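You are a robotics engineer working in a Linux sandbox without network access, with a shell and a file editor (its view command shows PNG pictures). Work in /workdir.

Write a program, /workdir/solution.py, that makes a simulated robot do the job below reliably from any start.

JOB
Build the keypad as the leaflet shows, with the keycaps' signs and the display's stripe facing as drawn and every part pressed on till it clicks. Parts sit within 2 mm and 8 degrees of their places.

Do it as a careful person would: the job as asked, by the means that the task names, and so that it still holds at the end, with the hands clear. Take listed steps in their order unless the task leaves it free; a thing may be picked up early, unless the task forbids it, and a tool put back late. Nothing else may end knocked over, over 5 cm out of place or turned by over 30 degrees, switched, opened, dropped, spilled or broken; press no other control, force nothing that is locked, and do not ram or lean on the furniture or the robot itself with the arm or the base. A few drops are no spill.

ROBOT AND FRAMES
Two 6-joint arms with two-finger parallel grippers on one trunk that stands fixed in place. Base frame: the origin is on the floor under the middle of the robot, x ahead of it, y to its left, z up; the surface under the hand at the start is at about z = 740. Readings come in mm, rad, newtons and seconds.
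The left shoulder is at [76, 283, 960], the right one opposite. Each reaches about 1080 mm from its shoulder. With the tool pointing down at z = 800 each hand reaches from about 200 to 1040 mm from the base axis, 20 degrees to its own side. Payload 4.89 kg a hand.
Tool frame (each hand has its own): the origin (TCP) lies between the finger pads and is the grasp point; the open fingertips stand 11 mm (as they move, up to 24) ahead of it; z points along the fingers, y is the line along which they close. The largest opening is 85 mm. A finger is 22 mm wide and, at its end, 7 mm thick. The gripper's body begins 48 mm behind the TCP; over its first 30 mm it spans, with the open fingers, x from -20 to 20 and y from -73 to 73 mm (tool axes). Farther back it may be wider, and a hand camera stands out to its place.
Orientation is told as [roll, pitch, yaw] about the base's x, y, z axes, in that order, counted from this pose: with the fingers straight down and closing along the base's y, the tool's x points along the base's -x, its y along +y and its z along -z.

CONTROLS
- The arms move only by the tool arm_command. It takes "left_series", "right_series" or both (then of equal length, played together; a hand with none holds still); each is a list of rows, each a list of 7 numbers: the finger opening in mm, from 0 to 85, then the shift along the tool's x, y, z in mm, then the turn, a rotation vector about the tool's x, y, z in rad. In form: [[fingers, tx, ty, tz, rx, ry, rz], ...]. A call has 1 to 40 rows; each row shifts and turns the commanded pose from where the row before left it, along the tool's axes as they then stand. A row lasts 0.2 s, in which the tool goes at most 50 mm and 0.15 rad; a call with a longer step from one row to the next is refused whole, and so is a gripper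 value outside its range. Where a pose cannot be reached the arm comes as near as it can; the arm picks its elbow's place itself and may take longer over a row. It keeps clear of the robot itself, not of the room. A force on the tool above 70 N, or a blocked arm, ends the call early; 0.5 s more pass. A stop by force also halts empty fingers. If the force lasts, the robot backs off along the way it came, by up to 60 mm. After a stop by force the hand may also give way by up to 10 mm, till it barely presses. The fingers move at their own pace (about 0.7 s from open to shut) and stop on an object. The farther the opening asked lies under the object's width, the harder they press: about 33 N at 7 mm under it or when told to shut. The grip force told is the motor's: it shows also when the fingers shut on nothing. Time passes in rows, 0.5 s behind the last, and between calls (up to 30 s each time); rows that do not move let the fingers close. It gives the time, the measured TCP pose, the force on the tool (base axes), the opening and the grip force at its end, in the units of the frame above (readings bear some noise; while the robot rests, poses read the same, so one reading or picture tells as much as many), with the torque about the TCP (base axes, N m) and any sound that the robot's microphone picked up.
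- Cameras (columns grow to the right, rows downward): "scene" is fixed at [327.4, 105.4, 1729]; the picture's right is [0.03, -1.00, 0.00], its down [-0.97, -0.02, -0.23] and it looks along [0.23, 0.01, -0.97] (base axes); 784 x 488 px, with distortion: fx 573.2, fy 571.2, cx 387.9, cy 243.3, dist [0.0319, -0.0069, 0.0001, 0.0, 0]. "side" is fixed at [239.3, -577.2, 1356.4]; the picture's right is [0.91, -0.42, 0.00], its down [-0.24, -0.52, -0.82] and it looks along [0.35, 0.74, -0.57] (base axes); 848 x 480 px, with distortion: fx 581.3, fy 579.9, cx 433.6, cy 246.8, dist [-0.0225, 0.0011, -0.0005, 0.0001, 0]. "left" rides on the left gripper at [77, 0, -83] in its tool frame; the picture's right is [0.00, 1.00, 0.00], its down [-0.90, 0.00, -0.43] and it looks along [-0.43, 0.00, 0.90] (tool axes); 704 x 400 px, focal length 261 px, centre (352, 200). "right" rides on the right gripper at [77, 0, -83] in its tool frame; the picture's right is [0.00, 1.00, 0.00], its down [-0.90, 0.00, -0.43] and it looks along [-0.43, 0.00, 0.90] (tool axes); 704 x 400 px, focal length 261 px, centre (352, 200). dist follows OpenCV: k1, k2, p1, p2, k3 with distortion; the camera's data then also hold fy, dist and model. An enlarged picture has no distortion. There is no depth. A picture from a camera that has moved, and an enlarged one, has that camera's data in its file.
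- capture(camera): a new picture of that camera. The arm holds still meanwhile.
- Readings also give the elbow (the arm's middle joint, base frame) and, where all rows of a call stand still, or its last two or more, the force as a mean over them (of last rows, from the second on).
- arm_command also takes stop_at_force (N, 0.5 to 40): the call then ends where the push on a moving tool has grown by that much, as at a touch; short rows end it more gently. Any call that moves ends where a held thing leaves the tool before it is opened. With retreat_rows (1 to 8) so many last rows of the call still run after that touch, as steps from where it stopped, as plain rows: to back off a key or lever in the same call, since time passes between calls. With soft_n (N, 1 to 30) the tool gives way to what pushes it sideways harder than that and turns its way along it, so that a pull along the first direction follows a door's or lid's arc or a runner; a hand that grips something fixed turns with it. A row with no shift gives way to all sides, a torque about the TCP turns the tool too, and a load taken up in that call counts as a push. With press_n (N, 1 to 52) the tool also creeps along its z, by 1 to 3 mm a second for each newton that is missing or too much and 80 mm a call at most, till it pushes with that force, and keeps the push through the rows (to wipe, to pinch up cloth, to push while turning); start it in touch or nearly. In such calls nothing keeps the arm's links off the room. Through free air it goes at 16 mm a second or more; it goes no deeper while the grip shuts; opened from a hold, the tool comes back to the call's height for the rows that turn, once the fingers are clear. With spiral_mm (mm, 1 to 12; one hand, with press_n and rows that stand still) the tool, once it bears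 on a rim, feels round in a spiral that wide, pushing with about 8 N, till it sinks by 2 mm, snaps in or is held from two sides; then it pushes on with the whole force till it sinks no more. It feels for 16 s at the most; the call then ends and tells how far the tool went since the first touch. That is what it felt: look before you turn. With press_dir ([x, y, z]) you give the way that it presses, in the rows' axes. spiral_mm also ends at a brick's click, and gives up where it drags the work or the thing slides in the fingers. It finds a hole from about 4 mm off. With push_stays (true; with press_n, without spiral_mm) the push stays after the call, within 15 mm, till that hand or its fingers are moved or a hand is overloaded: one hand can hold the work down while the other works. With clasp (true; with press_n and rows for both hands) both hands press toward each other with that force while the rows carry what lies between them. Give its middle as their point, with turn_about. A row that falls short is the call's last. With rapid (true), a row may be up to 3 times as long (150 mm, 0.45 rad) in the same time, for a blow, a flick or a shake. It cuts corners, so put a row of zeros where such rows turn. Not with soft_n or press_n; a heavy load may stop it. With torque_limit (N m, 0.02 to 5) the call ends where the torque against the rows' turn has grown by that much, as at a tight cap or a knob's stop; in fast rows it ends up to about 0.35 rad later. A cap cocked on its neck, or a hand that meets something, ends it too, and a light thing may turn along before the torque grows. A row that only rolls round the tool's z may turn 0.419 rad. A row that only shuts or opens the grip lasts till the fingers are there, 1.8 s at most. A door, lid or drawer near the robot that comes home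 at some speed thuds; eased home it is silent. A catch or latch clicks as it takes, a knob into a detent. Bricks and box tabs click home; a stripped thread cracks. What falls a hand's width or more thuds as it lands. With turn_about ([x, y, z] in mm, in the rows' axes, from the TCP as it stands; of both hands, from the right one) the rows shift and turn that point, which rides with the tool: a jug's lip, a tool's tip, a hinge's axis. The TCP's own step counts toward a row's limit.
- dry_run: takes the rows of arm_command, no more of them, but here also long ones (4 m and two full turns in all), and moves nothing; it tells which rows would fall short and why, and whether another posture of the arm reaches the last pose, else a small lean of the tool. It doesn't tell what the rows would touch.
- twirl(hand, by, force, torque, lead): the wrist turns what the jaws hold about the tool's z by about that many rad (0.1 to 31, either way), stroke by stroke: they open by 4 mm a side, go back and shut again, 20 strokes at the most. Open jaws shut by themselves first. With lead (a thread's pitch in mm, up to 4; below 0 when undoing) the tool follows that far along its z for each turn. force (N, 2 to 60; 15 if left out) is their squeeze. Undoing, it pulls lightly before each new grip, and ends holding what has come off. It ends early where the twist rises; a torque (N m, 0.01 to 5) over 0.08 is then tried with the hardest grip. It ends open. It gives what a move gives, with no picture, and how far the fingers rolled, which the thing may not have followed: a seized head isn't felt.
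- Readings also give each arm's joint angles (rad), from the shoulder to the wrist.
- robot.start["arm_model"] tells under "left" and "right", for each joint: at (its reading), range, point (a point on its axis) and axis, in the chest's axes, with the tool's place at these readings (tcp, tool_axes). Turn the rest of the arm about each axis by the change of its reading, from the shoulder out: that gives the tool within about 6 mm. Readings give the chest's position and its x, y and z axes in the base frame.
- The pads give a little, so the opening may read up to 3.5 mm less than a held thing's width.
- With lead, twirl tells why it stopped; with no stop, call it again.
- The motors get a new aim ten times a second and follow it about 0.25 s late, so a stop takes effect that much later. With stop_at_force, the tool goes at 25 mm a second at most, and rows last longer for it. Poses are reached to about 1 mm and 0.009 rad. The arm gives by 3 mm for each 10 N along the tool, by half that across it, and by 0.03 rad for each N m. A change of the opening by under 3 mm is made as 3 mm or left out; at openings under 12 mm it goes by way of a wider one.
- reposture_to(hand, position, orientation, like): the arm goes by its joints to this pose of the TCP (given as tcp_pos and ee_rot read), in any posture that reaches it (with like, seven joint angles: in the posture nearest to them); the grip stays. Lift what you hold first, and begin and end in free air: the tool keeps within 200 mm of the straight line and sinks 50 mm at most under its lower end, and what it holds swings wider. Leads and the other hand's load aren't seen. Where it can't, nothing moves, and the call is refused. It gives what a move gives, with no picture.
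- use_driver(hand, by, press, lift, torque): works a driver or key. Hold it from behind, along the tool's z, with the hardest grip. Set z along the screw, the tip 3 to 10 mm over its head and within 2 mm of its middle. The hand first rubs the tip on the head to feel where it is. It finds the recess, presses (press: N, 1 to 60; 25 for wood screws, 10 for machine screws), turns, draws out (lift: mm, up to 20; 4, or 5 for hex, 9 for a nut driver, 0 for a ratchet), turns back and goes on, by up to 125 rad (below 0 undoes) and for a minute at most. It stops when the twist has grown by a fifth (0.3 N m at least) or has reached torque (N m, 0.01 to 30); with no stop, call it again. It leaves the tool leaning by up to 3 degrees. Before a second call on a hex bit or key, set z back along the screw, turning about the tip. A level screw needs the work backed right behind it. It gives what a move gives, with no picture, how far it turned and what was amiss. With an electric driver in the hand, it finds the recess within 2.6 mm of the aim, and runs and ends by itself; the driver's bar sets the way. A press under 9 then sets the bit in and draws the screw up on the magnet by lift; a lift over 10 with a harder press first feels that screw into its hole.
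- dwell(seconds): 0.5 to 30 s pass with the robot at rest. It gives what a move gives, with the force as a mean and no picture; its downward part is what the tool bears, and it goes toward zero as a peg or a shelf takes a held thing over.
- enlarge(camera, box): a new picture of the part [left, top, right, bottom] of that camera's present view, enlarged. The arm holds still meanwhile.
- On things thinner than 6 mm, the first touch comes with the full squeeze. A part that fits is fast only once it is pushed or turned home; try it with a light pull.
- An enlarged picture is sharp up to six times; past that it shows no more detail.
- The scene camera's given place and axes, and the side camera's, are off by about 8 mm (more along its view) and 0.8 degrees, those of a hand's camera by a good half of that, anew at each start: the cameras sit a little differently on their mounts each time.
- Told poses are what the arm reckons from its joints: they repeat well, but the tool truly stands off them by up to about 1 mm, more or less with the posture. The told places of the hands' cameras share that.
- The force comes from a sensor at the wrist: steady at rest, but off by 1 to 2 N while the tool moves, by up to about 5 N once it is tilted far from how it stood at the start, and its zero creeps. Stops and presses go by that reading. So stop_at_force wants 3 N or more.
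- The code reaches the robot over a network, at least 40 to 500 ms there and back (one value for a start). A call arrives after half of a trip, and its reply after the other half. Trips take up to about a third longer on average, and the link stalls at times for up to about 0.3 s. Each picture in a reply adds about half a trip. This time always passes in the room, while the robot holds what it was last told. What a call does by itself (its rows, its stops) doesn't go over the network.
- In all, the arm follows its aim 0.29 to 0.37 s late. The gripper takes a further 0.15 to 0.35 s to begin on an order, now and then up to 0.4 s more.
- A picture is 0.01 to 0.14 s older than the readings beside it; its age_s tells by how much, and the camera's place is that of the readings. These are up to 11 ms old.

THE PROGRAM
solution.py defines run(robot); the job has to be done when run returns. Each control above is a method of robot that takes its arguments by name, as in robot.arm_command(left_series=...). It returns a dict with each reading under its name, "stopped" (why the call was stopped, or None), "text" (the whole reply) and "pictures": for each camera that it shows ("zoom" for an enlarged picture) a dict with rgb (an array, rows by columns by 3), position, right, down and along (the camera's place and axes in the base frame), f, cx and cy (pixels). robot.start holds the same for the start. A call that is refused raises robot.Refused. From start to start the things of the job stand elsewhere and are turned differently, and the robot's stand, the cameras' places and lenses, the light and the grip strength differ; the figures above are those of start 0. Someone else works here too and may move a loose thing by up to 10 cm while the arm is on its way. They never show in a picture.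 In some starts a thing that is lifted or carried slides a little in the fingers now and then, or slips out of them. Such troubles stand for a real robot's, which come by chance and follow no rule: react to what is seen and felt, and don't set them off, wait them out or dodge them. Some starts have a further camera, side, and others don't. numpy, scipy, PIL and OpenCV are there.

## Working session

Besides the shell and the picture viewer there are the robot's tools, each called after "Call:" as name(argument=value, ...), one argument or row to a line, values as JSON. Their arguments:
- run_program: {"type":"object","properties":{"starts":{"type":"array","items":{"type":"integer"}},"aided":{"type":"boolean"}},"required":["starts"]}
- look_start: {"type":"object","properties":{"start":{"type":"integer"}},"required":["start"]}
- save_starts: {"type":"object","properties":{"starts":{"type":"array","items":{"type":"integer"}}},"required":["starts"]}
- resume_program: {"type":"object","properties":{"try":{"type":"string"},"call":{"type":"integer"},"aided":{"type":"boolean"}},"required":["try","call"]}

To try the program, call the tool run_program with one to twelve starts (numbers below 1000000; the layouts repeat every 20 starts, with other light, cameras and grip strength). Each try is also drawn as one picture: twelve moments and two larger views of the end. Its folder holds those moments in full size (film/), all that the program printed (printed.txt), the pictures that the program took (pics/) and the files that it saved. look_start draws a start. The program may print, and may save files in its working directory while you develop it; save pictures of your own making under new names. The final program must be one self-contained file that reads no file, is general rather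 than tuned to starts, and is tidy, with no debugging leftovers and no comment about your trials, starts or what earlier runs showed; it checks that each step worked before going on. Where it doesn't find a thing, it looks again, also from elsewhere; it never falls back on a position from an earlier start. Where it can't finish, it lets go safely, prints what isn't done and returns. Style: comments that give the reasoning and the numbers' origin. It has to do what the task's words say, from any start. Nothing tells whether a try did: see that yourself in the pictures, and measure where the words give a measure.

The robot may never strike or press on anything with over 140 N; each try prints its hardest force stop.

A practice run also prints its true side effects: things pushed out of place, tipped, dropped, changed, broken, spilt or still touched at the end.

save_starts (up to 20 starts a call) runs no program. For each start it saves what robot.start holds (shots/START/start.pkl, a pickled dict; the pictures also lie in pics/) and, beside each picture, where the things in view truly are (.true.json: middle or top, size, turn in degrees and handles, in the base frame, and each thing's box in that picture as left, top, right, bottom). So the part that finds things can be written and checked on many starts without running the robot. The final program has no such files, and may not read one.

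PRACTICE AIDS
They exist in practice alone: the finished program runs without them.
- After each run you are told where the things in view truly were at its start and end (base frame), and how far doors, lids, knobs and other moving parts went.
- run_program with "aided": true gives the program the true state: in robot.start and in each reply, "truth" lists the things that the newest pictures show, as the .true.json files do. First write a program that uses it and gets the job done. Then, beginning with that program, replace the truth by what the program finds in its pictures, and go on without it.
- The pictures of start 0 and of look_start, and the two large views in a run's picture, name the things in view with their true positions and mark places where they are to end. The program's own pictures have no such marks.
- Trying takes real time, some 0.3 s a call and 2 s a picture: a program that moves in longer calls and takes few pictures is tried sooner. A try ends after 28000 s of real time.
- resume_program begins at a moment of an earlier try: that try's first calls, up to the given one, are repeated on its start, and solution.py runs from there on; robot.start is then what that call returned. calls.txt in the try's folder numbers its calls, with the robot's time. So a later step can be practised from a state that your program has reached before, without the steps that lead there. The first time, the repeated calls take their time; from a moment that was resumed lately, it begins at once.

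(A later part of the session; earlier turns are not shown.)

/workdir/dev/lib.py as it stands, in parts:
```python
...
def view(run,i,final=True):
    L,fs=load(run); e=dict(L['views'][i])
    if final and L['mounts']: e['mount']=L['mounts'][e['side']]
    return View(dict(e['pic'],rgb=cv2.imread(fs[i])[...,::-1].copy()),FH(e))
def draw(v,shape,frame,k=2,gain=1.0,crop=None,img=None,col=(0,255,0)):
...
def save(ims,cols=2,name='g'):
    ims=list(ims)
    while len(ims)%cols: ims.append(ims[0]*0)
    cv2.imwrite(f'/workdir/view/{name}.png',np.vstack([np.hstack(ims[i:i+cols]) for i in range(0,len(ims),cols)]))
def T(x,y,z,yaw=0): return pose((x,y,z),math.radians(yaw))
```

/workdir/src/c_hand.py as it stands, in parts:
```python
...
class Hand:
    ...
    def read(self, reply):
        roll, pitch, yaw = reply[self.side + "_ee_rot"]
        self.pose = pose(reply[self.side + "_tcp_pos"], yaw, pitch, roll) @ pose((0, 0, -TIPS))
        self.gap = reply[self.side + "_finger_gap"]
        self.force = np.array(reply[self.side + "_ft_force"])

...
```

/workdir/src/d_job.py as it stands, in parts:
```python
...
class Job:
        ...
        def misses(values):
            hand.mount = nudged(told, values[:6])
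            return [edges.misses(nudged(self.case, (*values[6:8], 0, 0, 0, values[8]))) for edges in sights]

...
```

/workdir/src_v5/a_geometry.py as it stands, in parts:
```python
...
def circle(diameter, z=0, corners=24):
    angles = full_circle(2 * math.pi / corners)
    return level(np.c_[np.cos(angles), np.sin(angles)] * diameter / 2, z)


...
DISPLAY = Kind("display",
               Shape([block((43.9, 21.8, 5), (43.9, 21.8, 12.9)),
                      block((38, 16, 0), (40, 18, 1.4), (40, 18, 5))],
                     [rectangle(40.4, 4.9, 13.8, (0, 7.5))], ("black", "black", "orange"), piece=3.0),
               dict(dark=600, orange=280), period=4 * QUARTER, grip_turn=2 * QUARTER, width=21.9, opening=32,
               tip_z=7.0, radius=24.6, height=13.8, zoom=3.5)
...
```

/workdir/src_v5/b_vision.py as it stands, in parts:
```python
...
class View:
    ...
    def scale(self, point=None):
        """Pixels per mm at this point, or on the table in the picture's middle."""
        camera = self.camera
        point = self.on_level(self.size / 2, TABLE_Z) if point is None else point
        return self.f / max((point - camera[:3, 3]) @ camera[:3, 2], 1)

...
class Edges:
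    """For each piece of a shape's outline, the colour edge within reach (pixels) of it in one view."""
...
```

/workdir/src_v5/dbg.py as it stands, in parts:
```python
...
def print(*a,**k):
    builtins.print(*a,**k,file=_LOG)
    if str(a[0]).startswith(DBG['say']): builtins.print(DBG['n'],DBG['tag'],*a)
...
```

```bash
cd /workdir && grep -E "#26[1-3] " runs/032_start127/log.txt | cut -c1-100; cat > dev/t26.py <<'E'
exec(open('/workdir/dev/lib.py').read())
v=view('032_start127',58); held=T(0.1,0.4,-6.9,180)
fr=v.hand_pose@held
im=draw(v,DISPLAY.shape,fr,k=1.5 and 2,gain=2.0)
e=Edges(v,DISPLAY.shape,fr,3.0)
for p,m in zip(e.pixels,e.misses(fr)): cv2.circle(im,tuple(((p+.5)*2).astype(int)),3,(0,0,255) if abs(m)>.25*v.scale(fr[:3,3]) else (255,0,0),-1)
print(e.expected,len(e.pixels),v.scale(fr[:3,3]))
save([im[:,200:1200]],1)
E
python3 dev/t26.py
```

```text
   #261 l 13 (325.5 142.6 789.9 | 0.0 0.0 -12.5) gap 21.8 F [ 0.7  0.  -0.6]   
   #262 l 4 (325.1 142.8 772.5 | 0.0 0.0 -12.6) gap 21.8 F [ 0.2 -0.3 -1.1] {'stop_at_force': 6}  
   #263 view 58
53 39 6.650310586027772
```

View /workdir/view/g.png

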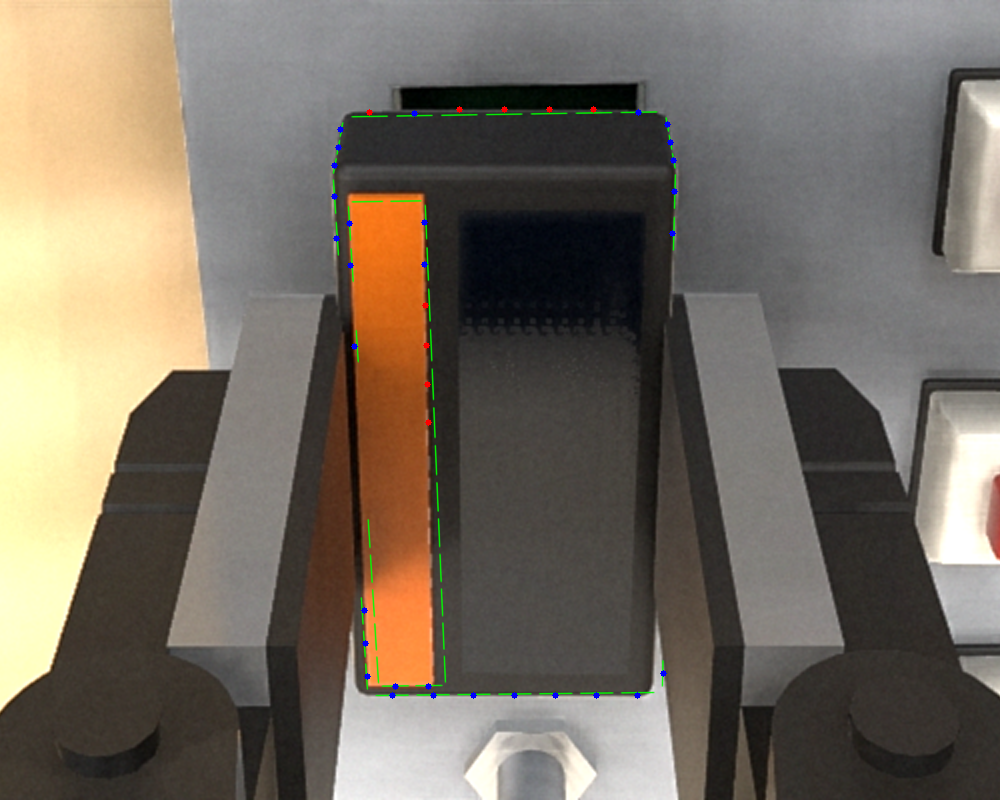

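```bash
cd /workdir && cat mk.sh && wc -l src/*.py && cat src/d_job.py
```

```text
#!/bin/bash
cd /workdir
if [ "$1" = final ]; then cat src/a_geometry.py src/b_vision.py src/b2_stray.py src/c_hand.py src/d_job.py | grep -v '#DBG' > solution.py
else cat src/a_geometry.py src/dbg.py src/b_vision.py src/b2_stray.py src/c_hand.py src/d_job.py $1 > solution.py; fi
python3 -c "import solution"
  187 src/a_geometry.py
  282 src/b2_stray.py
  267 src/b_vision.py
  164 src/c_hand.py
  714 src/d_job.py
   20 src/dbg.py
   28 src/x_drop.py
   24 src/x_inject.py
   16 src/x_lean.py
   36 src/x_resume.py
   31 src/x_side.py
   16 src/x_strip.py
   40 src/x_test1.py
   30 src/x_test2.py
 1855 total


# ---------------------------------------------------------------- the job

@dataclass(eq=False)
class Step:
    kind: Kind
    seat: np.ndarray  # the part's pose in the case's frame, once it is home
    entry: float  # it meets its hole, stem or shaft this far above the seat
    label: str


def plan():
    """The leaflet's steps 2 to 7, in their order. The heights follow from the parts' sizes."""
    steps = [Step(SWITCH, pose((*key, -5.0)), 5.0, f"switch {n + 1}") for n, key in enumerate(KEYS)]
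    steps.append(Step(DISPLAY, pose((*SLOT, -5.0)), 5.0, "display"))  # stripe toward the back edge
    # Quarter turns as drawn: the arrows point up (yellow), left (blue), down (orange), right (green).
    caps = ((RED, 0), (YELLOW, 1), (WHITE, 0), (PURPLE, 0), (BLUE, 2), (ORANGE, -1), (GREEN, 0), (BLACK, 0))
    steps += [Step(kind, pose((*key, 6.4), turns * QUARTER), 3.6, kind.name)
              for key, (kind, turns) in zip(KEYS, caps)]
    return steps + [Step(KNOB, pose((*shaft, 2.8)), 10.7, side + " knob")
                    for shaft, side in zip(SHAFTS, ("left", "right"))]


class Trouble(Exception):
    """A step can't be finished."""


TRAVEL_Z = TABLE_Z + 50  # fingertips; a held part then clears the finished keypad (38 mm) by 5 mm
TABLE_EDGE = 310  # nearer to the robot than this, what shows may be the floor or the robot's foot
LEVEL = (3, 3, 0, 0, 0, 0.05)  # doubt in the case's pose once its height has been felt


class Job:
    def __init__(self, robot):
        self.hands = Hand(robot, "left"), Hand(robot, "right")
        self.active = None
        self.case = None
        self.case_lost = False
        self.loose = []
        self.leaflet = np.zeros((0, 2))  # points of its outline, as if they lay on the table
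        self.done = []
        self.vain = 0  # tries in a row to get hold of a stray part
        self.dice = np.random.default_rng(0)
        self.standpoints = itertools.cycle(((0, 230), (-50, 160), (-30, 290)))

    # ------------------------------------------------------------ getting about

    def rise(self, hand):
        if hand.at[2] < TRAVEL_Z - 2:
            hand.move(shifted(hand.aim, z=TRAVEL_Z - hand.at[2]))

    def park(self, hand):
        self.rise(hand)
        hand.move(pose((430, 400 * hand.sign, TABLE_Z + 260)))

    def use(self, hand):
        """One hand works at a time; the other waits high up on its own side."""
        if self.active is not hand:
            self.park(self.hands[hand is self.hands[0]])
            self.active = hand
            self.case[2, 3] = hand.plate_z  # the two arms reckon it differently by some tenths
        self.rise(hand)
        return hand

    def hand_for(self, at):
        """The hand of that side, but no change of hands for a part near the middle."""
        if self.active and at[1] * self.active.sign > -60:
            return self.active
        return self.hands[int(at[1] < 0)]

    def case_clearance(self, at):
        """Distance from the case's sides; below 0 over the case."""
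        local = apply(inverse(self.case), (*at[:2], 0))[:2]
        beyond = abs(local) - np.array(CASE_SIZE) / 2
        return norm(np.maximum(beyond, 0)) + min(beyond.max(), 0)

    def leaflet_foot(self, y):
        """The x at which the leaflet stands, if it does at this y."""
        beside = self.leaflet[abs(self.leaflet[:, 1] - y) < 60]
        return beside[:, 0].min() if len(beside) else math.inf

    def awkwardness(self, hand, frame):
        """A cost for a pose of the hand: its wrist near the stop (3.05 rad), its camera near the leaflet.

        The camera stands out 100 mm, 90 mm up, where the leaning leaflet is 35 mm behind its foot.
        """
        twist = abs(hand.twist(frame[:3, 3], yaw_of(frame)))
        x, y, _ = apply(pose(frame[:3, 3], yaw_of(frame)), (-100, 0, 0))
        return 0.3 * twist + 100 * (twist > 2.9) + 2 * max(0, 15 - (self.leaflet_foot(y) + 35 - x))

    # ------------------------------------------------------------ looking round

    def survey(self):
        """From 316 mm up, two pictures a hand cover the table as far as the arms reach.

        Each further survey is taken from a little elsewhere.
        """
        if self.active:
            self.park(self.active)
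        self.active, views = None, []
        ahead, aside = next(self.standpoints)
        for x in (680, 420):
            for hand in self.hands:
                hand.move(pose((x + ahead, aside * hand.sign, TABLE_Z + 316)), opening=85)
                views.append(hand.enlarge(OVER_FINGERS))
        return views

    def look_down(self, hand, at, yaw=0.0):
        """A view that reaches 130 mm and more to all sides of a point."""
        self.rise(hand)
        hand.move(pose((min(at[0], self.leaflet_foot(at[1])), at[1], TABLE_Z + 210), yaw), opening=85)
        return hand.enlarge(OVER_FINGERS)

    def note(self, view):
        """Bring the list of loose parts up to date with a view.

        Parts that touch can't be named, so one stays listed until its place is seen to be bare.
        """
        seen, rims = sightings(view), patches(view)[0]

        def stale(old):
            place = np.r_[old.at, TABLE_Z + 7]
            bare = all(cv2.pointPolygonTest(rim, view.project(place).tolist(), False) < 0 for rim in rims)
            in_sight = view.shows(view.project(circle(70) + place)).all()
            return (bare and in_sight) or any(apart(old.at, new.at) < 20 for new in seen)

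        listed = [old for old in self.loose if not stale(old)] + seen
        self.loose = [each for each in listed if self.case_clearance(each.at) > 0]

    def measure_case(self, view, guess, doubt=LEVEL):
        """The case's pose if enough of its edges fit near the guess, else None."""
        covered = view.hidden.copy()
        for step in self.done:
            view.hide(step.kind.body(guess @ step.seat))
        frame, share = fit([view], CASE, guess, doubt, 2.5)
        pieces = len(outline(view, CASE, frame)[0])
        view.hidden = covered
        print("case", P6(guess), P6(frame), round(share, 2), pieces)  #DBG
        return frame if share > 0.7 and pieces > 25 else None  # 25 pieces: about one side

    def search_case(self, view, near, radius):
        """Look for the case within radius of a point. Gives its pose, or None."""
        # A built-up case is nearly the same after half a turn, but a push doesn't turn it that far.
        yaws = full_circle(math.radians(3))
        if self.case is not None:
            yaws = yaw_of(self.case) + np.radians(np.arange(-75, 76, 3))
        middle = np.r_[near[:2], view.hand.plate_z]
        overhead = Overhead(view, middle, radius + 110)
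        guess = search(overhead, CASE, [pose(middle, yaw) for yaw in yaws], radius)
        if view.hand.calibrated:
            return self.measure_case(view, guess)
        guess = search(view, CASE, [nudged(guess, (0, 0, z, 0, 0, turn)) for z in range(-12, 13, 4)
                                    for turn in np.linspace(-0.04, 0.04, 5)], 12)
        return self.measure_case(view, guess, (5, 5, 10, 0.03, 0.03, 0.1))

    def keep_case(self, hand, frame):
        self.case, self.case_lost = pose(np.r_[frame[:2, 3], hand.plate_z], yaw_of(frame)), False

    def find_case(self, views):
        """Try the large patches of a survey for the case. Those at the table's back are the leaflet."""
        large = []
        for view in views:
            for rim in patches(view)[0]:
                flat = view.on_level(rim, TABLE_Z)[:, :2]
                middle, sides, _ = cv2.minAreaRect(flat.astype("f4"))
                on_table = abs(middle[1]) < 450 and middle[0] > TABLE_EDGE - 30
                if max(sides) > 90 and min(sides) > 20 and on_table:
                    large.append((sides[0] * sides[1], view, flat, middle))
        large.sort(key=lambda patch: abs(patch[0] - 20000))  # mm^2 that the case covers, with its walls
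        for _, view, _, middle in large:
            frame = self.search_case(view, middle, 70)
            if frame is not None:
                self.keep_case(view.hand, frame)
                self.leaflet = np.vstack([self.leaflet] + [flat[::5] for _, _, flat, at in large
                                                           if self.case_clearance(at) > 20 and at[0] > 650])
                print("leaflet", self.leaflet.min(0) if len(self.leaflet) else None)  #DBG
                return True
        return False

    def refind_case(self, hand):
        """Look for the case from higher up, where a push of 100 mm to any side is still in the picture."""
        self.rise(hand)
        x, y, z = self.case[:3, 3]
        for height, yaw in ((170, 0), (290, 0), (220, 0.8), (220, -0.8)):
            hand.move(pose((min(x + 30, self.leaflet_foot(y) - 40), y, z + height), yaw))
            frame = self.search_case(hand.look((x, y, z), 1.3), (x, y), height - 30)
            if frame is not None:
                self.keep_case(hand, frame)
                return
        raise Trouble("the case is no longer to be found")

    # ------------------------------------------------------------ calibrating a hand's camera

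    def fit_mount(self, hand):
        """Find the camera's place on the hand, all but its height, from four views of the case.

        With the hand turned between the views, an error in that place moves the case about.
        """
        sights = []
        for yaw, offset, zoom in ((0, (25, 0, 130), 1.7), (-1.1, (20, 25, 75), 1.5),
                                  (0, (0, -30, 50), 1.5), (1.1, (20, 0, 75), 1.5)):
            top = self.case[:3, 3]
            hand.move(pose(top, yaw) @ pose(offset), opening=85)
            view = hand.look(top, zoom)
            frame = self.search_case(view, top, 110)
            if frame is None:
                self.refind_case(hand)
                return False
            self.keep_case(hand, frame)
            if apart(top, frame[:2, 3]) > 25:  # more than the camera's error: it has been pushed
                return False
            sights.append(Edges(view, CASE, frame, 2.0))
        told = hand.mount

        def misses(values):
            hand.mount = nudged(told, values[:6])
            return [edges.misses(nudged(self.case, (*values[6:8], 0, 0, 0, values[8]))) for edges in sights]

        values = np.zeros(9)
        for loss in ("linear", "cauchy"):
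            values = least_squares(lambda trial: np.concatenate(misses(trial)), values, x_scale="jac",
                                   loss=loss, f_scale=0.3).x
        print("cal", values, np.array([np.median(abs(e)) for e in misses(values)]))  #DBG
        if max(np.median(abs(each)) for each in misses(values)) > 0.7:  # pixels: three times an edge's noise
            hand.mount = told
            return False
        self.case = nudged(self.case, (*values[6:8], 0, 0, 0, values[8]))
        return True

    def feel_plate(self, hand):
        """Touch the bare strip between the keys and the slot, which fixes the camera's height."""
        above = pose(apply(self.case, (0, 10.5, 30)), wrap(yaw_of(self.case), math.pi))
        hand.move(above, opening=0)
        touched = not hand.move(shifted(above, z=-42), step=1.5, stop_at_force=4)
        felt = hand.at[2]
        hand.move(above)
        frame = self.measure_case(hand.look(self.case[:3, 3], 1.4), self.case)
        if not touched or frame is None or apart(frame[:2, 3], self.case[:2, 3]) > 2:
            self.refind_case(hand)  # the case has been pushed, so the touch may have been elsewhere
            return False
        hand.mount = shifted(hand.mount, z=felt - hand.plate_z)
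        hand.plate_z = self.case[2, 3] = felt
        print("plate", P6(self.case), "mount", P6(hand.mount))  #DBG
        return True

    def calibrate(self, hand):
        self.use(hand)
        hand.calibrated = any(self.fit_mount(hand) for _ in range(4))
        if not (hand.calibrated and any(self.feel_plate(hand) for _ in range(3))):
            raise Trouble(f"the {hand.side} hand's camera couldn't be calibrated on the case")

    # ------------------------------------------------------------ taking a part that stands on the table

    def finger_clearance(self, sighting, grasp):
        """Room between the open fingers and the case or the other loose parts."""
        half = sighting.kind.opening / 2
        rim = apply(grasp, [(x, y, 0) for x in (-11, 0, 11) for y in (-half - 13, -half, half, half + 13)])
        gaps = [apart(point, other.at) - other.kind.radius
                for point in rim for other in self.loose if other is not sighting]
        return min(gaps + [self.case_clearance(point) for point in rim])

    def best_seat(self, hand, step, held):
        """Of the turns in which the part looks as drawn, the one that suits the hand best: (cost, seat).

        Among the keys the fingers should close across the rows, which have the wider gap.
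        """
        options = []
        for turn in full_circle(step.kind.period or QUARTER):
            seat = step.seat @ pose(yaw=turn)
            target = self.case @ seat @ inverse(held)
            along = abs(math.sin(yaw_of(target) - yaw_of(self.case))) * (step.kind.grip_turn == QUARTER)
            options.append((self.awkwardness(hand, target) + 2 * along, seat))
        return min(options, key=lambda option: option[0])

    def choose_grasp(self, hand, step, sighting, frame):
        """The grasp that suits the hand best, both here and at the part's place."""
        def cost(grasp):
            return (self.awkwardness(hand, grasp) + self.best_seat(hand, step, inverse(grasp) @ frame)[0]
                    + 0.5 * max(0, 5 - self.finger_clearance(sighting, grasp)))

        return min((frame @ pose((0, 0, step.kind.tip_z), turn) for turn in full_circle(step.kind.grip_turn)),
                   key=cost)

    def take(self, hand, step, near):
        """Measure the part twice, ever closer, and grip it. Gives its pose in the hand, or None."""
        kind, table = step.kind, hand.plate_z - CASE_HEIGHT
        doubt = (3, 3, 0, 0, 0, 0.1 if kind.period else 0)
        hand.move(pose((*near, TABLE_Z + 68)), opening=kind.opening)
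        wide = hand.look((*near, table), 2.2)
        self.note(wide)
        sighting = min((each for each in self.loose if each.kind is kind and apart(each.at, near) < 25),
                       key=lambda each: apart(each.at, near), default=None)
< truncated lines 315-436 >
...ws = self.survey() if wide else [self.look_down(hand, near, yaw) for yaw in (1.2, -1.2)]
            grid = np.array([[self.lying_at(x, y) for x in range(240, 900, 4)] for y in range(-540, 541, 4)])
            found = [(strength - apart(at, near) / 500 - (at[0] < TABLE_EDGE), at)
                     for strength, at in suspects(kind, views, self.surroundings(known), grid)
                     if at[0] < self.leaflet_foot(at[1]) and (wide or apart(at, near) < 220)]
            found.sort(key=lambda each: -each[0])
            print("suspects", [(round(float(a), 2), b) for a, b in found[:6]])  #DBG
            for view in views:
                self.note(view)
            yield from (at for _, at in found[:8 if wide else 3])
            yield np.array(self.lying_at(*near))

    def examine(self, kind, near):
        """Look at a place from three sides and from above, and fit the part to what lies there."""
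        hand, views = self.use(self.hand_for(near)), []
        stand = (min(near[0], self.leaflet_foot(near[1]) - 50), near[1], TABLE_Z + 62)
        turn = self.dice.uniform(-0.3, 0.3)  # so that a second look isn't the first over again
        for yaw, ahead in ((turn - 2, 0), (turn, 0), (turn + 2, 0), (hand.sign * -QUARTER, 55)):
            hand.move(pose(stand, yaw) @ pose((ahead, 0, 0)), opening=85)
            views.append(hand.look(near, 1.8))
            case = self.measure_case(views[-1], self.case) if self.case_clearance(near) < 30 else None
            if case is not None:
                self.keep_case(hand, case)
        dbg_state(self, hand, kind, near, 4)  #DBG
        around = self.surroundings([other for other in self.loose if apart(other.at, near) > 15])
        return find_pose(kind, views, around, near, self.dice)

    def locate(self, kind, near):
        """The pose of a part that is astray.

        The part itself fits by over 0.35 in colour and over 0.6 in outline; other things stay
        under 0.05 in the one or under 0.3 in the other. In deep shade only its colour may tell.
        """
        fallback, least = None, 0.6
        for spot in self.hunt(kind, near):
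            frame, colour, share = self.examine(kind, spot)
            print("EVENT examined", spot, P6(frame @ pose((0, 0, kind.height / 2))), round(share, 2), round(colour, 2))  #DBG
            if colour > 0.15 and share > 0.4:
                return frame
            if colour > least:
                fallback, least = frame, colour
        if fallback is None:
            raise Trouble("it is nowhere to be seen")
        return fallback

    def best_of(self, hand, options):
        """The cheapest of some (cost, pose, ...), with more and more left to chance as tries fail."""
        return min(options, key=lambda option: option[0] + self.awkwardness(hand, option[1])
                   + 2 * self.vain * self.dice.random())

    def dislodge(self, hand, kind, frame, room):
        """Push a part gently toward open ground. Gives where it may then lie."""
        _, start, end = self.best_of(hand, free_pushes(kind, frame, room))
        print("EVENT push", P6(start), P6(end), round(_, 1))  #DBG
        hand.move(shifted(start, z=max(10, TRAVEL_Z - start[2, 3])), opening=0)
        if hand.move(start, step=4, stop_at_force=5):
            hand.move(end, step=3, stop_at_force=4)  # more would slide the case
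        pushed = hand.at - start[:3, 3]
        self.rise(hand)
        return kind.middle(frame) + pushed

    def snatch(self, hand, kind, frame):
        """Grip a part however it lies. Gives its pose in the hand.

        Where no grasp has room, the part is pushed instead. Each third try does the other thing.
        """
        room = self.surroundings(self.loose).room_round(frame[:3, 3])
        _, grasp, opening, width, gap = self.best_of(hand, free_grasps(kind, frame, room))
        self.vain += 1
        if (gap < 0) != (self.vain % 3 == 0):
            raise Astray(self.dislodge(hand, kind, frame, room))
        print("EVENT snatch", P6(grasp), round(_, 1), DBG["grasp"][round(_, 4)])  #DBG
        back = grasp @ pose((0, 0, 25))
        above = shifted(back, z=max(0, TRAVEL_Z + 12 - back[2, 3]))
        hand.move(above, opening=opening)
        unloaded = hand.force[2]
        if hand.move(back, step=5, stop_at_force=8):
            hand.settle(grasp, step=3, stop_at_force=8)
        if norm(hand.at - grasp[:3, 3]) < 2.5:
            hand.grip(0)
            held = inverse(hand.pose) @ frame
            if abs(hand.gap - width) < 3:
                hand.move(shifted(hand.aim, z=8), step=4)
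                if unloaded - hand.force[2] < 2:  # if the part is wedged, the case's 6 N come along
                    self.vain = 0
                    return held
                print("EVENT wedged", unloaded, hand.force)  #DBG
                hand.move(shifted(hand.aim, z=-8), step=4)
            hand.grip(opening)
        print("EVENT snatch failed", hand.gap, hand.at - grasp[:3, 3])  #DBG
        hand.move(above)
        raise Astray(kind.middle(frame), hemmed_in=True)

    def recover(self, step, astray):
        """Find a part that is astray.

        True if it has fallen into its own place, False if it stands free on the table. Any other
        way it is picked up and set down better, and is astray once more.
        """
        kind = step.kind
        frame = self.locate(kind, astray.near)
        middle = kind.middle(frame)
        self.loose = [other for other in self.loose if apart(other.at, middle) > 13]
        off = inverse(self.case @ step.seat) @ frame
        if frame[2, 2] > 0.98:  # upright within 11 degrees
            if norm(off[:3, 3]) < 3 and abs(wrap(yaw_of(off), kind.period or 0.1)) < 0.15:
                return True
            on_table = frame[2, 3] < self.case[2, 3] - CASE_HEIGHT + 3
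            if on_table and self.case_clearance(middle) > 30 and not astray.hemmed_in:
                self.loose.append(Sighting(kind, middle[:2]))
                self.vain = 0
                return False
        hand = self.use(self.hand_for(middle))
        raise Astray(self.put_down(hand, kind, self.snatch(hand, kind, frame)))

    # ------------------------------------------------------------ mounting a part

    def in_hand(self, hand, kind, held):
        """The part's pose in the hand, or None if it has slid or turned in the fingers.

        One camera can hardly tell a shift along its view, so the height stays as gripped.
        """
        reckoned = hand.pose @ held
        frame, share = fit([hand.look(hand.at, kind.zoom)], kind.shape, reckoned, (1.5, 1.5, 0, 0, 0, 0))
        print("held", P6(held), P6(inverse(hand.pose) @ frame), round(share, 2))  #DBG
        steady = share > 0.6 and apart(frame[:2, 3], reckoned[:2, 3]) < 1.5
        if steady and abs(hand.gap - kind.width) < 1.5:
            return inverse(hand.pose) @ frame
        print("EVENT slid", P6(held), P6(inverse(hand.pose) @ frame), round(share, 2))  #DBG
        print(f"The {kind.name} no longer sits as it was gripped; it will be taken anew.")
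        return None

    def over_seat(self, seat, held, height):
        """The upright pose of the hand that has the held part this high over its seat."""
        frame = self.case @ seat @ inverse(held)
        upright = pose(frame[:3, 3], yaw_of(frame))
        return shifted(upright, *(apply(self.case @ seat, (0, 0, height)) - apply(upright, held[:3, 3])))

    def bring(self, hand, step, held):
        """Carry the part to just over its place, and measure it and the case there.

        Gives the seat and the part's pose in the hand, or None if the part has to be put down.
        """
        def view_of_case(zoom):
            view = hand.look(self.case[:3, 3], zoom)
            view.hide(step.kind.body(hand.pose @ held))
            return view

        for _ in range(3):
            seat = self.best_seat(hand, step, held)[1]
            above = self.over_seat(seat, held, step.entry + 6)
            self.rise(hand)
            hand.move(shifted(above, z=TRAVEL_Z - above[2, 3]), step=25)
            arrived = hand.move(above, step=5, stop_at_force=6)
            held = self.in_hand(hand, step.kind, held)
            if held is None:
                return None
            case = self.measure_case(view_of_case(1.4), self.case)
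            if case is not None and arrived:
                self.keep_case(hand, case)
                return seat, held
            print("EVENT case moved", arrived)  #DBG
            self.rise(hand)
            case = self.search_case(view_of_case(1), self.case[:2, 3], 110)  # someone may have pushed it
            if case is None:
                break
            self.keep_case(hand, case)
        self.case_lost = True
        return None

    def insert(self, hand, step, seat, held):
        """Set the part in and press it. True if it is in its place, if perhaps not yet home."""
        home = self.over_seat(seat, held, 0)[2, 3]
        rim = home + 2.6  # a part that has gone in waits 1 to 2 mm over its seat, one on a rim 3.6 or more
        clicks = hand.clicks + 1
        hand.settle(self.over_seat(seat, held, step.entry + 2), stop_at_force=6)
        hand.touch(step.entry + 5)
        print("touch", P6(inverse(self.case @ seat) @ hand.pose @ held))  #DBG
        if hand.at[2] > rim:
            print("on rim", P6(inverse(self.case @ seat) @ hand.pose @ held))  #DBG
            hand.press(clicks, rim - 0.5, force=12)  # as a rule the chamfers lead it in
        if hand.at[2] > rim:
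            print("EVENT spiral", P6(inverse(self.case @ seat) @ hand.pose @ held))  #DBG
            hand.feel_round()
        if hand.at[2] < rim:
            hand.press(clicks, home - 2)
        print("pressed", P6(inverse(self.case @ seat) @ hand.pose @ held), hand.clicks - clicks)  #DBG
        inside = hand.clicks >= clicks or hand.at[2] < rim
        if not inside: print("EVENT not inside", hand.at[2] - home)  #DBG
        self.case_lost = not inside
        return inside

    def place(self, step):
        """Fetch a part and leave it in its place. True if it has clicked there."""
        held = self.fetch(step)
        hand = self.active
        clicks = hand.clicks
        placing = self.bring(hand, step, held)
        if not (placing and self.insert(hand, step, *placing)):
            raise Astray(self.put_down(hand, step.kind, held))
        hand.grip(hand.gap + 3.6)  # about the least that the gripper does; it fits between the caps
        self.rise(hand)
        return hand.clicks > clicks

    def press_on_top(self, step):
        """Press a part that is in its place with the shut fingertips. True if it is then home.

        One that takes the whole force without a click was home before, unless it stands on a rim.
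        """
        hand = self.use(self.hand_for(self.case[:2, 3]))
        self.refind_case(hand)
        top = step.kind.height + step.seat[2, 3] + hand.plate_z
        above = pose((*apply(self.case, step.seat[:3, 3])[:2], TRAVEL_Z))
        clicks = hand.clicks + 1
        hand.move(above, opening=0)
        hand.touch(TRAVEL_Z - top + 3)
        print("EVENT top press", round(hand.at[2] - top, 1))  #DBG
        hand.press(clicks, top - 2)
        print("EVENT top pressed", round(hand.at[2] - top, 1), hand.clicks - clicks)  #DBG
        home = hand.clicks >= clicks or abs(hand.at[2] - top) < 1.8  # half a rim's 3.6 mm
        self.rise(hand)
        return home

    def mount(self, step, astray=None):
        for _ in range(40):  # turning an upside-down part over takes four rounds, freeing a wedged one ten
            try:
                lies_in = astray is not None and self.recover(step, astray)
                if (not lies_in and self.place(step)) or self.press_on_top(step):
                    self.done.append(step)
                    return
                astray = Astray(apply(self.case, step.seat[:3, 3]))
            except Astray as news:
                astray = news
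        raise Trouble("it couldn't be brought home")

    def missing(self, steps):
        """Those of these steps whose parts show in their places from none of three sides.

        Out of glare, a part's outline fits by 0.7 or more where it sits, by under 0.4 on the bare place.
        """
        hand = self.use(self.hand_for(self.case[:2, 3]))
        self.refind_case(hand)
        doubt = (1, 1, 0, 0, 0, 0)
        for yaw in (0, 1.3, -1.3):
            if steps:
                hand.move(pose(self.case[:3, 3], yaw) @ pose((40, 0, 70)), opening=85)
                view = hand.look(self.case[:3, 3], 1.6)
                dbg_state(self, hand, KNOB, self.case[:3, 3], 1)  #DBG
                print("EVENT final", np.array([fit([view], step.kind.shape, self.case @ step.seat, doubt)[1] for step in steps]))  #DBG
                steps = [step for step in steps
                         if fit([view], step.kind.shape, self.case @ step.seat, doubt)[1] < 0.5]
        return steps

    def build(self, steps):
        for _ in range(3):
            views = self.survey()
            if self.find_case(views):
                break
        else:
            raise Trouble("the case wasn't found")
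        for hand in self.hands:
            self.calibrate(hand)
        for view in views:
            self.note(view)
        print(sorted((s.kind.name, s.at.round().tolist()) for s in self.loose))  #DBG
        for step in steps:
            print("=====", step.label); DBG["tag"] = step.label  #DBG
            self.mount(step)
        in_sight = steps[len(KEYS):]  # a keycap shows for its switch, and takes it down with it
        for step in self.missing(in_sight):
            self.done.remove(step)
            self.mount(step, Astray(apply(self.case, step.seat[:3, 3])))
        if sum(hand.clicks for hand in self.hands) < len(steps):  # a click went unheard, or a part popped out
            for step in in_sight:
                if not self.press_on_top(step):
                    self.done.remove(step)
                    raise Trouble("it doesn't sit at its height")

    def withdraw(self, hand):
        """Leave on the table whatever the hand still holds, and take the hand out of the way."""
        if hand.holding:
            hand.holding = False  # a slip now is no reason to stop
            self.rise(hand)
            hand.move(pose((*self.free_spot(hand, 0)[:2, 3], TRAVEL_Z), hand.yaw), step=25)
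            hand.touch(TRAVEL_Z - TABLE_Z)
            hand.grip(hand.gap + 12)
        self.park(hand)


def run(robot):
    job, steps = Job(robot), plan()
    try:
        job.build(steps)
        print("The keypad is built.")
    except (Trouble, robot.Refused) as trouble:
        left = [step.label for step in steps if step not in job.done]
        print(f"Not done: {', '.join(left)}. Stopped at the first of these: {trouble}.")
    dbg_save(job)  #DBG
    for hand in job.hands:
        job.withdraw(hand)
```

```bash
cd /workdir && cat src/c_hand.py
```

```text
# ---------------------------------------------------------------- one arm

TIPS = 24.2  # the fingertips stand this far ahead of the TCP at small openings
TOOL_AXES = np.array([-1.0, 1.0, -1.0])  # the tool's axes in the hand's frame
OVER_FINGERS = (132, 0, 572, 250)  # the part of a hand camera's picture that open fingers leave free


class Astray(Exception):
    """A part has slipped out, has been put aside or can't be taken: it has to be looked for."""

    def __init__(self, near, hemmed_in=False):
        self.near, self.hemmed_in = np.array(near[:2]), hemmed_in


class Hand:
    """An arm. Its frame lies between the fingertips: z up the fingers, y along their closing
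    line, x away from the camera. With the fingers straight down, only its yaw is left."""

    def __init__(self, robot, side):
        self.robot, self.side = robot, side
        self.sign = 1 if side == "left" else -1
        self.read(robot.start)
        self.aim, self.yaw = self.pose.copy(), yaw_of(self.pose)
        self.opening = min(self.gap, 85.0)
        told = robot.start["pictures"][side]
        camera = pose(told["position"])
        axes = np.array([told["right"], told["down"], told["along"]]).T
        camera[:3, :3] = Rotation.from_matrix(axes).as_matrix()
        self.mount = inverse(self.pose) @ camera  # up to 10 mm off until it is calibrated
        self.lens = told["f"], np.array([told["cx"], told["cy"]])
        self.plate_z = TABLE_Z + CASE_HEIGHT
        self.calibrated = False
        self.holding = False
        self.clicks = 0  # parts heard to snap home, less those heard to pop out again

    def read(self, reply):
        roll, pitch, yaw = reply[self.side + "_ee_rot"]
        self.pose = pose(reply[self.side + "_tcp_pos"], yaw, pitch, roll) @ pose((0, 0, -TIPS))
        self.gap = reply[self.side + "_finger_gap"]
        self.force = np.array(reply[self.side + "_ft_force"])

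    @property
    def at(self):
        return self.pose[:3, 3]

    def fingers(self):
        """The pads (7 mm thick), their backs and their links as convex solids in the hand's frame."""
        inner = self.gap / 2
        lift = np.interp(self.gap, (22, 40, 60, 85), (0, 1.5, 5.5, 13))  # they swing up as they open
        profiles = (((0, 0), (7, 0), (7, 45), (0, 45)),
                    ((5, 6), (11, 6), (14, 12), (16, 50), (5, 50)),
                    ((5, 34), (20, 34), (60 - inner, 66), (-inner, 66)))
        return [np.array([(x, side * (inner + out), z + lift) for x in (-11, 11) for out, z in profile])
                for side in (-1, 1) for profile in profiles]

    def twist(self, at, yaw):
        """The wrist's angle for this yaw over this point. It is 0 along the way from the shoulder."""
        return wrap(yaw - math.atan2(at[1] - 283 * self.sign, at[0] - 76))

    def wrist_yaw(self, frame):
        """The yaw of a pose, give or take the full turns that bring it within the wrist's range."""
        at = frame[:3, 3]
        return self.twist(at, yaw_of(frame)) - self.twist(at, 0)

    def command(self, rows, **options):
        series = {self.side + "_series": np.array(rows, float).tolist()}
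        reply = self.robot.arm_command(**series, **options)
        self.read(reply)
        heard = str(reply.get("heard"))
        self.clicks += heard.count("snap") + heard.count("click") - heard.count("pop")
        dbg_call(self, rows, options, reply)  #DBG
        return reply

    def move(self, target, opening=None, step=45.0, **options):
        """Go straight to a pose, at most step mm and 0.14 rad a row. True if nothing stopped the hand."""
        if opening is not None:
            self.opening = opening
        here, there = (frame @ pose((0, 0, TIPS)) for frame in (self.aim, target))
        # Yaw and lean are blended apart, so that the wrist never takes the way over its stop.
        yaw = self.wrist_yaw(target)
        start, end = (np.r_[frame[:3, 3], angle, turn_of(pose(yaw=-angle) @ frame)]
                      for frame, angle in ((here, self.yaw), (there, yaw)))
        way = end - start
        count = math.ceil(max(1, norm(way[:3]) / step, (abs(way[3]) + norm(way[4:])) / 0.14))
        path = [nudged(pose(stage[:3], stage[3]), np.r_[0, 0, 0, stage[4:]])
                for stage in np.linspace(start, end, count + 1)]
        changes = [inverse(before) @ after for before, after in zip(path, path[1:])]
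        rows = [[self.opening, *each[:3, 3] * TOOL_AXES, *turn_of(each) * TOOL_AXES] for each in changes]
        free = not any(self.command(rows[n:n + 40], **options)["stopped"] for n in range(0, count, 40))
        self.aim = target.copy()
        self.follow_readings(free)
        self.check_hold()
        return free

    def follow_readings(self, free):
        """Rows are steps from the commanded pose, which isn't told. A stop puts it where the hand is;
        else keep the reckoning of it within the 0.7 mm and 0.007 rad by which the arm may stand off."""
        if not free:
            self.aim = self.pose.copy()
        elif norm(self.force) < 4:  # under a load the arm gives way
            off = inverse(self.pose) @ self.aim
            limit = np.repeat((0.7, 0.007), 3)
            self.aim = nudged(self.pose, np.clip(np.r_[off[:3, 3], turn_of(off)], -limit, limit))
        self.yaw = self.wrist_yaw(self.aim)

    def check_hold(self):
        if self.holding and self.gap < 3:
            self.holding = False
            print("EVENT lost", self.at)  #DBG
            print(f"A part has slipped out of the {self.side} hand; it will be looked for.")
            raise Astray(self.at)

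    def settle(self, target, **options):
        """Move, then aim off by what is left: the arm only stops on a grid of about 1 mm."""
        free = self.move(target, **options)
        for _ in range(2):
            miss = target[:3, 3] - self.at
            if not free or abs(miss).max() < 0.6:
                break
            free = self.move(shifted(self.aim, *(0.8 * miss * (abs(miss) >= 0.6))))
        return free

    def grip(self, opening):
        self.opening = opening
        self.command([[opening, 0, 0, 0, 0, 0, 0]])
        self.holding = opening == 0 and self.gap > 3

    def touch(self, depth):
        """Go down slowly until the hand meets something, by at most depth."""
        self.move(shifted(self.aim, z=-depth), step=1.5, stop_at_force=6)

    def feel_round(self):
        """Let a part that stands on a rim find its way in."""
        self.command([[self.opening, 0, 0, 0, 0, 0, 0]] * 3, press_n=10, spiral_mm=2.5)
        self.follow_readings(False)
        self.check_hold()

    def press(self, clicks, floor, force=38):
        """Push down until so many clicks are counted, the force is passed or the hand is under floor.

        Push fits take 30 N at most. A step of 1.7 mm adds 4.5 N, near the trunk up to 11 N.
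        The arm is a spring that pushes outward with a third of its load, enough to drag the
        case or to pry a switch loose, so each step also gives way sideways.
        """
        for _ in range(14):
            if self.clicks >= clicks or self.force[2] > force or self.at[2] < floor:
                break
            self.move(shifted(self.aim, *(0.13 * self.force[:2]), -1.7))
        self.move(self.pose if self.force[2] > 4 else self.aim)  # takes the load off

    def look(self, point, zoom):
        """An enlarged picture round a point."""
        f, centre = self.lens
        local = apply(inverse(self.pose @ self.mount), point)
        half = centre / zoom
        middle = np.clip(local[:2] / local[2] * f + centre, half, 2 * centre - half)
        return self.enlarge([*(middle - half), *(middle + half)])

    def enlarge(self, box):
        reply = self.robot.enlarge(camera=self.side, box=[float(v) for v in box])
        dbg_view(self, reply["pictures"]["zoom"])  #DBG
        return View(reply["pictures"]["zoom"], self)
```

```bash
cd /workdir && sed -n 305,445p src/d_job.py
```

```text
        better, share = fit([hand.look(kind.middle(frame), kind.zoom)], kind.shape, frame, doubt, 1.6)
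        print("second", P6(better), round(share, 2))  #DBG
        if share < 0.6 or not hand.settle(better @ inverse(frame) @ grasp, step=5, stop_at_force=8):
            return None
        hand.grip(0)
        if abs(hand.gap - kind.width) > 1.2:
            hand.grip(kind.opening)
            return None
        self.loose.remove(sighting)
        held = inverse(hand.pose) @ better
        held[1, 3] = 0  # the fingers have centred it
        return held

    def fetch(self, step):
        """Take a part for this step with the nearer hand. Gives its pose in that hand."""
        def order(sighting):
            at = sighting.at
            return at[0] < TABLE_EDGE, self.hand_for(at) is not self.active, apart(at, self.case[:2, 3])

        tried = self.case[:2, 3]
        for _ in range(3):
            if not any(each.kind is step.kind for each in self.loose):
                print("EVENT survey")  #DBG
                for view in self.survey():
                    self.note(view)
            sighting = min((each for each in self.loose if each.kind is step.kind), key=order, default=None)
            if sighting is None:
                break
            hand = self.use(self.hand_for(sighting.at))
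            held = self.take(hand, step, sighting.at)
            if held is not None:
                return held
            print("EVENT take failed")  #DBG
            again, tried = apart(tried, sighting.at) < 10, sighting.at
            if again:
                break
            self.note(self.look_down(hand, sighting.at))  # someone may have moved it
        raise Astray(tried, hemmed_in=True)

    def free_spot(self, hand, lean):
        """The nearest pose at table height, leaning sideways so much, with room for part and hand."""
        length = 200 if lean > 0.75 else 0  # a hand that leans far lies low over so much of the table

        def cost(option):
            x, y, side = option
            lane = [(x, y + side * along) for along in range(0, length + 1, 25)]
            gaps = [self.case_clearance(at) - 15 - 100 * self.case_lost for at in lane]
            gaps += [apart(at, other.at) - other.kind.radius for at in lane for other in self.loose]
            gaps += [self.leaflet_foot(at[1]) - x - 15 for at in lane]
            gaps.append(600 - abs(y + 1.7 * side * length))  # keeps the wrist over the table
            return apart((x, y), hand.at) + 20 * max(0, 45 - min(gaps))

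        reachable = itertools.product(range(400, 641, 20), hand.sign * np.arange(0, 361, 20), (-1, 1))
        x, y, side = min(reachable, key=cost)
        return pose((x, y, hand.plate_z - CASE_HEIGHT), side * QUARTER, lean)

    def put_down(self, hand, kind, held):
        """Set the held part on a free spot, as upright as the hand can. Gives where it then lies."""
        spot = self.free_spot(hand, righting(held)[0])
        lowest = np.vstack([kind.body(held), rectangle(22, 22)])  # the part or a fingertip
        hang_now, hang_then = (-(lowest @ frame[2, :3]).min() for frame in (hand.pose, spot))
        print("EVENT put down", P6(spot), round(hang_now, 1), round(hang_then, 1))  #DBG
        height = TRAVEL_Z + max(0, hang_now - 7)
        hand.move(shifted(hand.aim, z=max(0, height - hand.at[2])), step=15)
        # The hand keeps its lean on the way, and changes it only over the free spot.
        leaning = pose(-hand.aim[:3, 3]) @ hand.aim
        hand.move(pose((*spot[:2, 3], height), yaw_of(spot) - hand.yaw) @ leaning, step=25)
        hand.move(shifted(spot, z=hang_then + 25))
        if hand.move(shifted(spot, z=hang_then + 5), step=4, stop_at_force=6):
            hand.touch(10)
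        print("set at", P6(hand.pose @ held), hand.at[2] - spot[2, 3] - hang_then)  #DBG
        hand.grip(hand.gap + 12)
        self.rise(hand)
        return kind.middle(spot @ held)

    # ------------------------------------------------------------ getting a dropped part back

    def surroundings(self, loose):
        """The case as built so far, and these loose parts."""
        top = rectangle(*CASE_SIZE)
        things = [(("wall",), np.vstack([top - (0, 0, 0.1), top - (0, 0, CASE_HEIGHT)])), (("plate",), top)]
        things += [(("hole",), hole + (0, 0, 0.01)) for hole in HOLES]
        things += [(("steel",), drum(*size, 8) + (*shaft, 0))
                   for shaft in SHAFTS for size in ((13, 2), (6.5, 13))]  # the nut and the shaft
        for step in self.done:
            shape = step.kind.shape
            for paint, corners in zip(shape.paints, shape.solids + shape.marks):
                things.append(((paint,), np.maximum(apply(step.seat, corners), (-math.inf, -math.inf, 0))))
        things = [(paints, apply(self.case, corners)) for paints, corners in things]
        table = self.case[2, 3] - CASE_HEIGHT
        for other in loose:
            bounds = drum(2 * other.kind.radius + 4, other.kind.height, 8) + (*other.at, table)
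            things.append((("wood", *other.kind.shape.paints), bounds))
        return Surroundings(things, table)

    def lying_at(self, x, y):
        """Where the middle of a part that lies there is likely to be."""
        return x, y, self.case[2, 3] + (11 if self.case_clearance((x, y)) < 0 else 8 - CASE_HEIGHT)

    def hunt(self, kind, near):
        """Yield the places where a part may lie, from ever wider looks.

        The last look doesn't trust the list of loose parts, where it may stand under a wrong name.
        """
        listed = [other for other in self.loose if other.kind is not kind or apart(other.at, near) > 13]
        self.loose = listed
        for wide, known in ((False, listed), (True, listed), (True, [])):
            hand = self.use(self.hand_for(near))
            if wide or self.case_lost or self.case_clearance(near) < 60:
                self.refind_case(hand)
            views = self.survey() if wide else [self.look_down(hand, near, yaw) for yaw in (1.2, -1.2)]
            grid = np.array([[self.lying_at(x, y) for x in range(240, 900, 4)] for y in range(-540, 541, 4)])
            found = [(strength - apart(at, near) / 500 - (at[0] < TABLE_EDGE), at)
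                     for strength, at in suspects(kind, views, self.surroundings(known), grid)
                     if at[0] < self.leaflet_foot(at[1]) and (wide or apart(at, near) < 220)]
            found.sort(key=lambda each: -each[0])
            print("suspects", [(round(float(a), 2), b) for a, b in found[:6]])  #DBG
            for view in views:
                self.note(view)
            yield from (at for _, at in found[:8 if wide else 3])
            yield np.array(self.lying_at(*near))

    def examine(self, kind, near):
        """Look at a place from three sides and from above, and fit the part to what lies there."""
        hand, views = self.use(self.hand_for(near)), []
        stand = (min(near[0], self.leaflet_foot(near[1]) - 50), near[1], TABLE_Z + 62)
        turn = self.dice.uniform(-0.3, 0.3)  # so that a second look isn't the first over again
        for yaw, ahead in ((turn - 2, 0), (turn, 0), (turn + 2, 0), (hand.sign * -QUARTER, 55)):
            hand.move(pose(stand, yaw) @ pose((ahead, 0, 0)), opening=85)
            views.append(hand.look(near, 1.8))
            case = self.measure_case(views[-1], self.case) if self.case_clearance(near) < 30 else None
            if case is not None:
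                self.keep_case(hand, case)
        dbg_state(self, hand, kind, near, 4)  #DBG
        around = self.surroundings([other for other in self.loose if apart(other.at, near) > 15])
        return find_pose(kind, views, around, near, self.dice)

    def locate(self, kind, near):
        """The pose of a part that is astray.

        The part itself fits by over 0.35 in colour and over 0.6 in outline; other things stay
```

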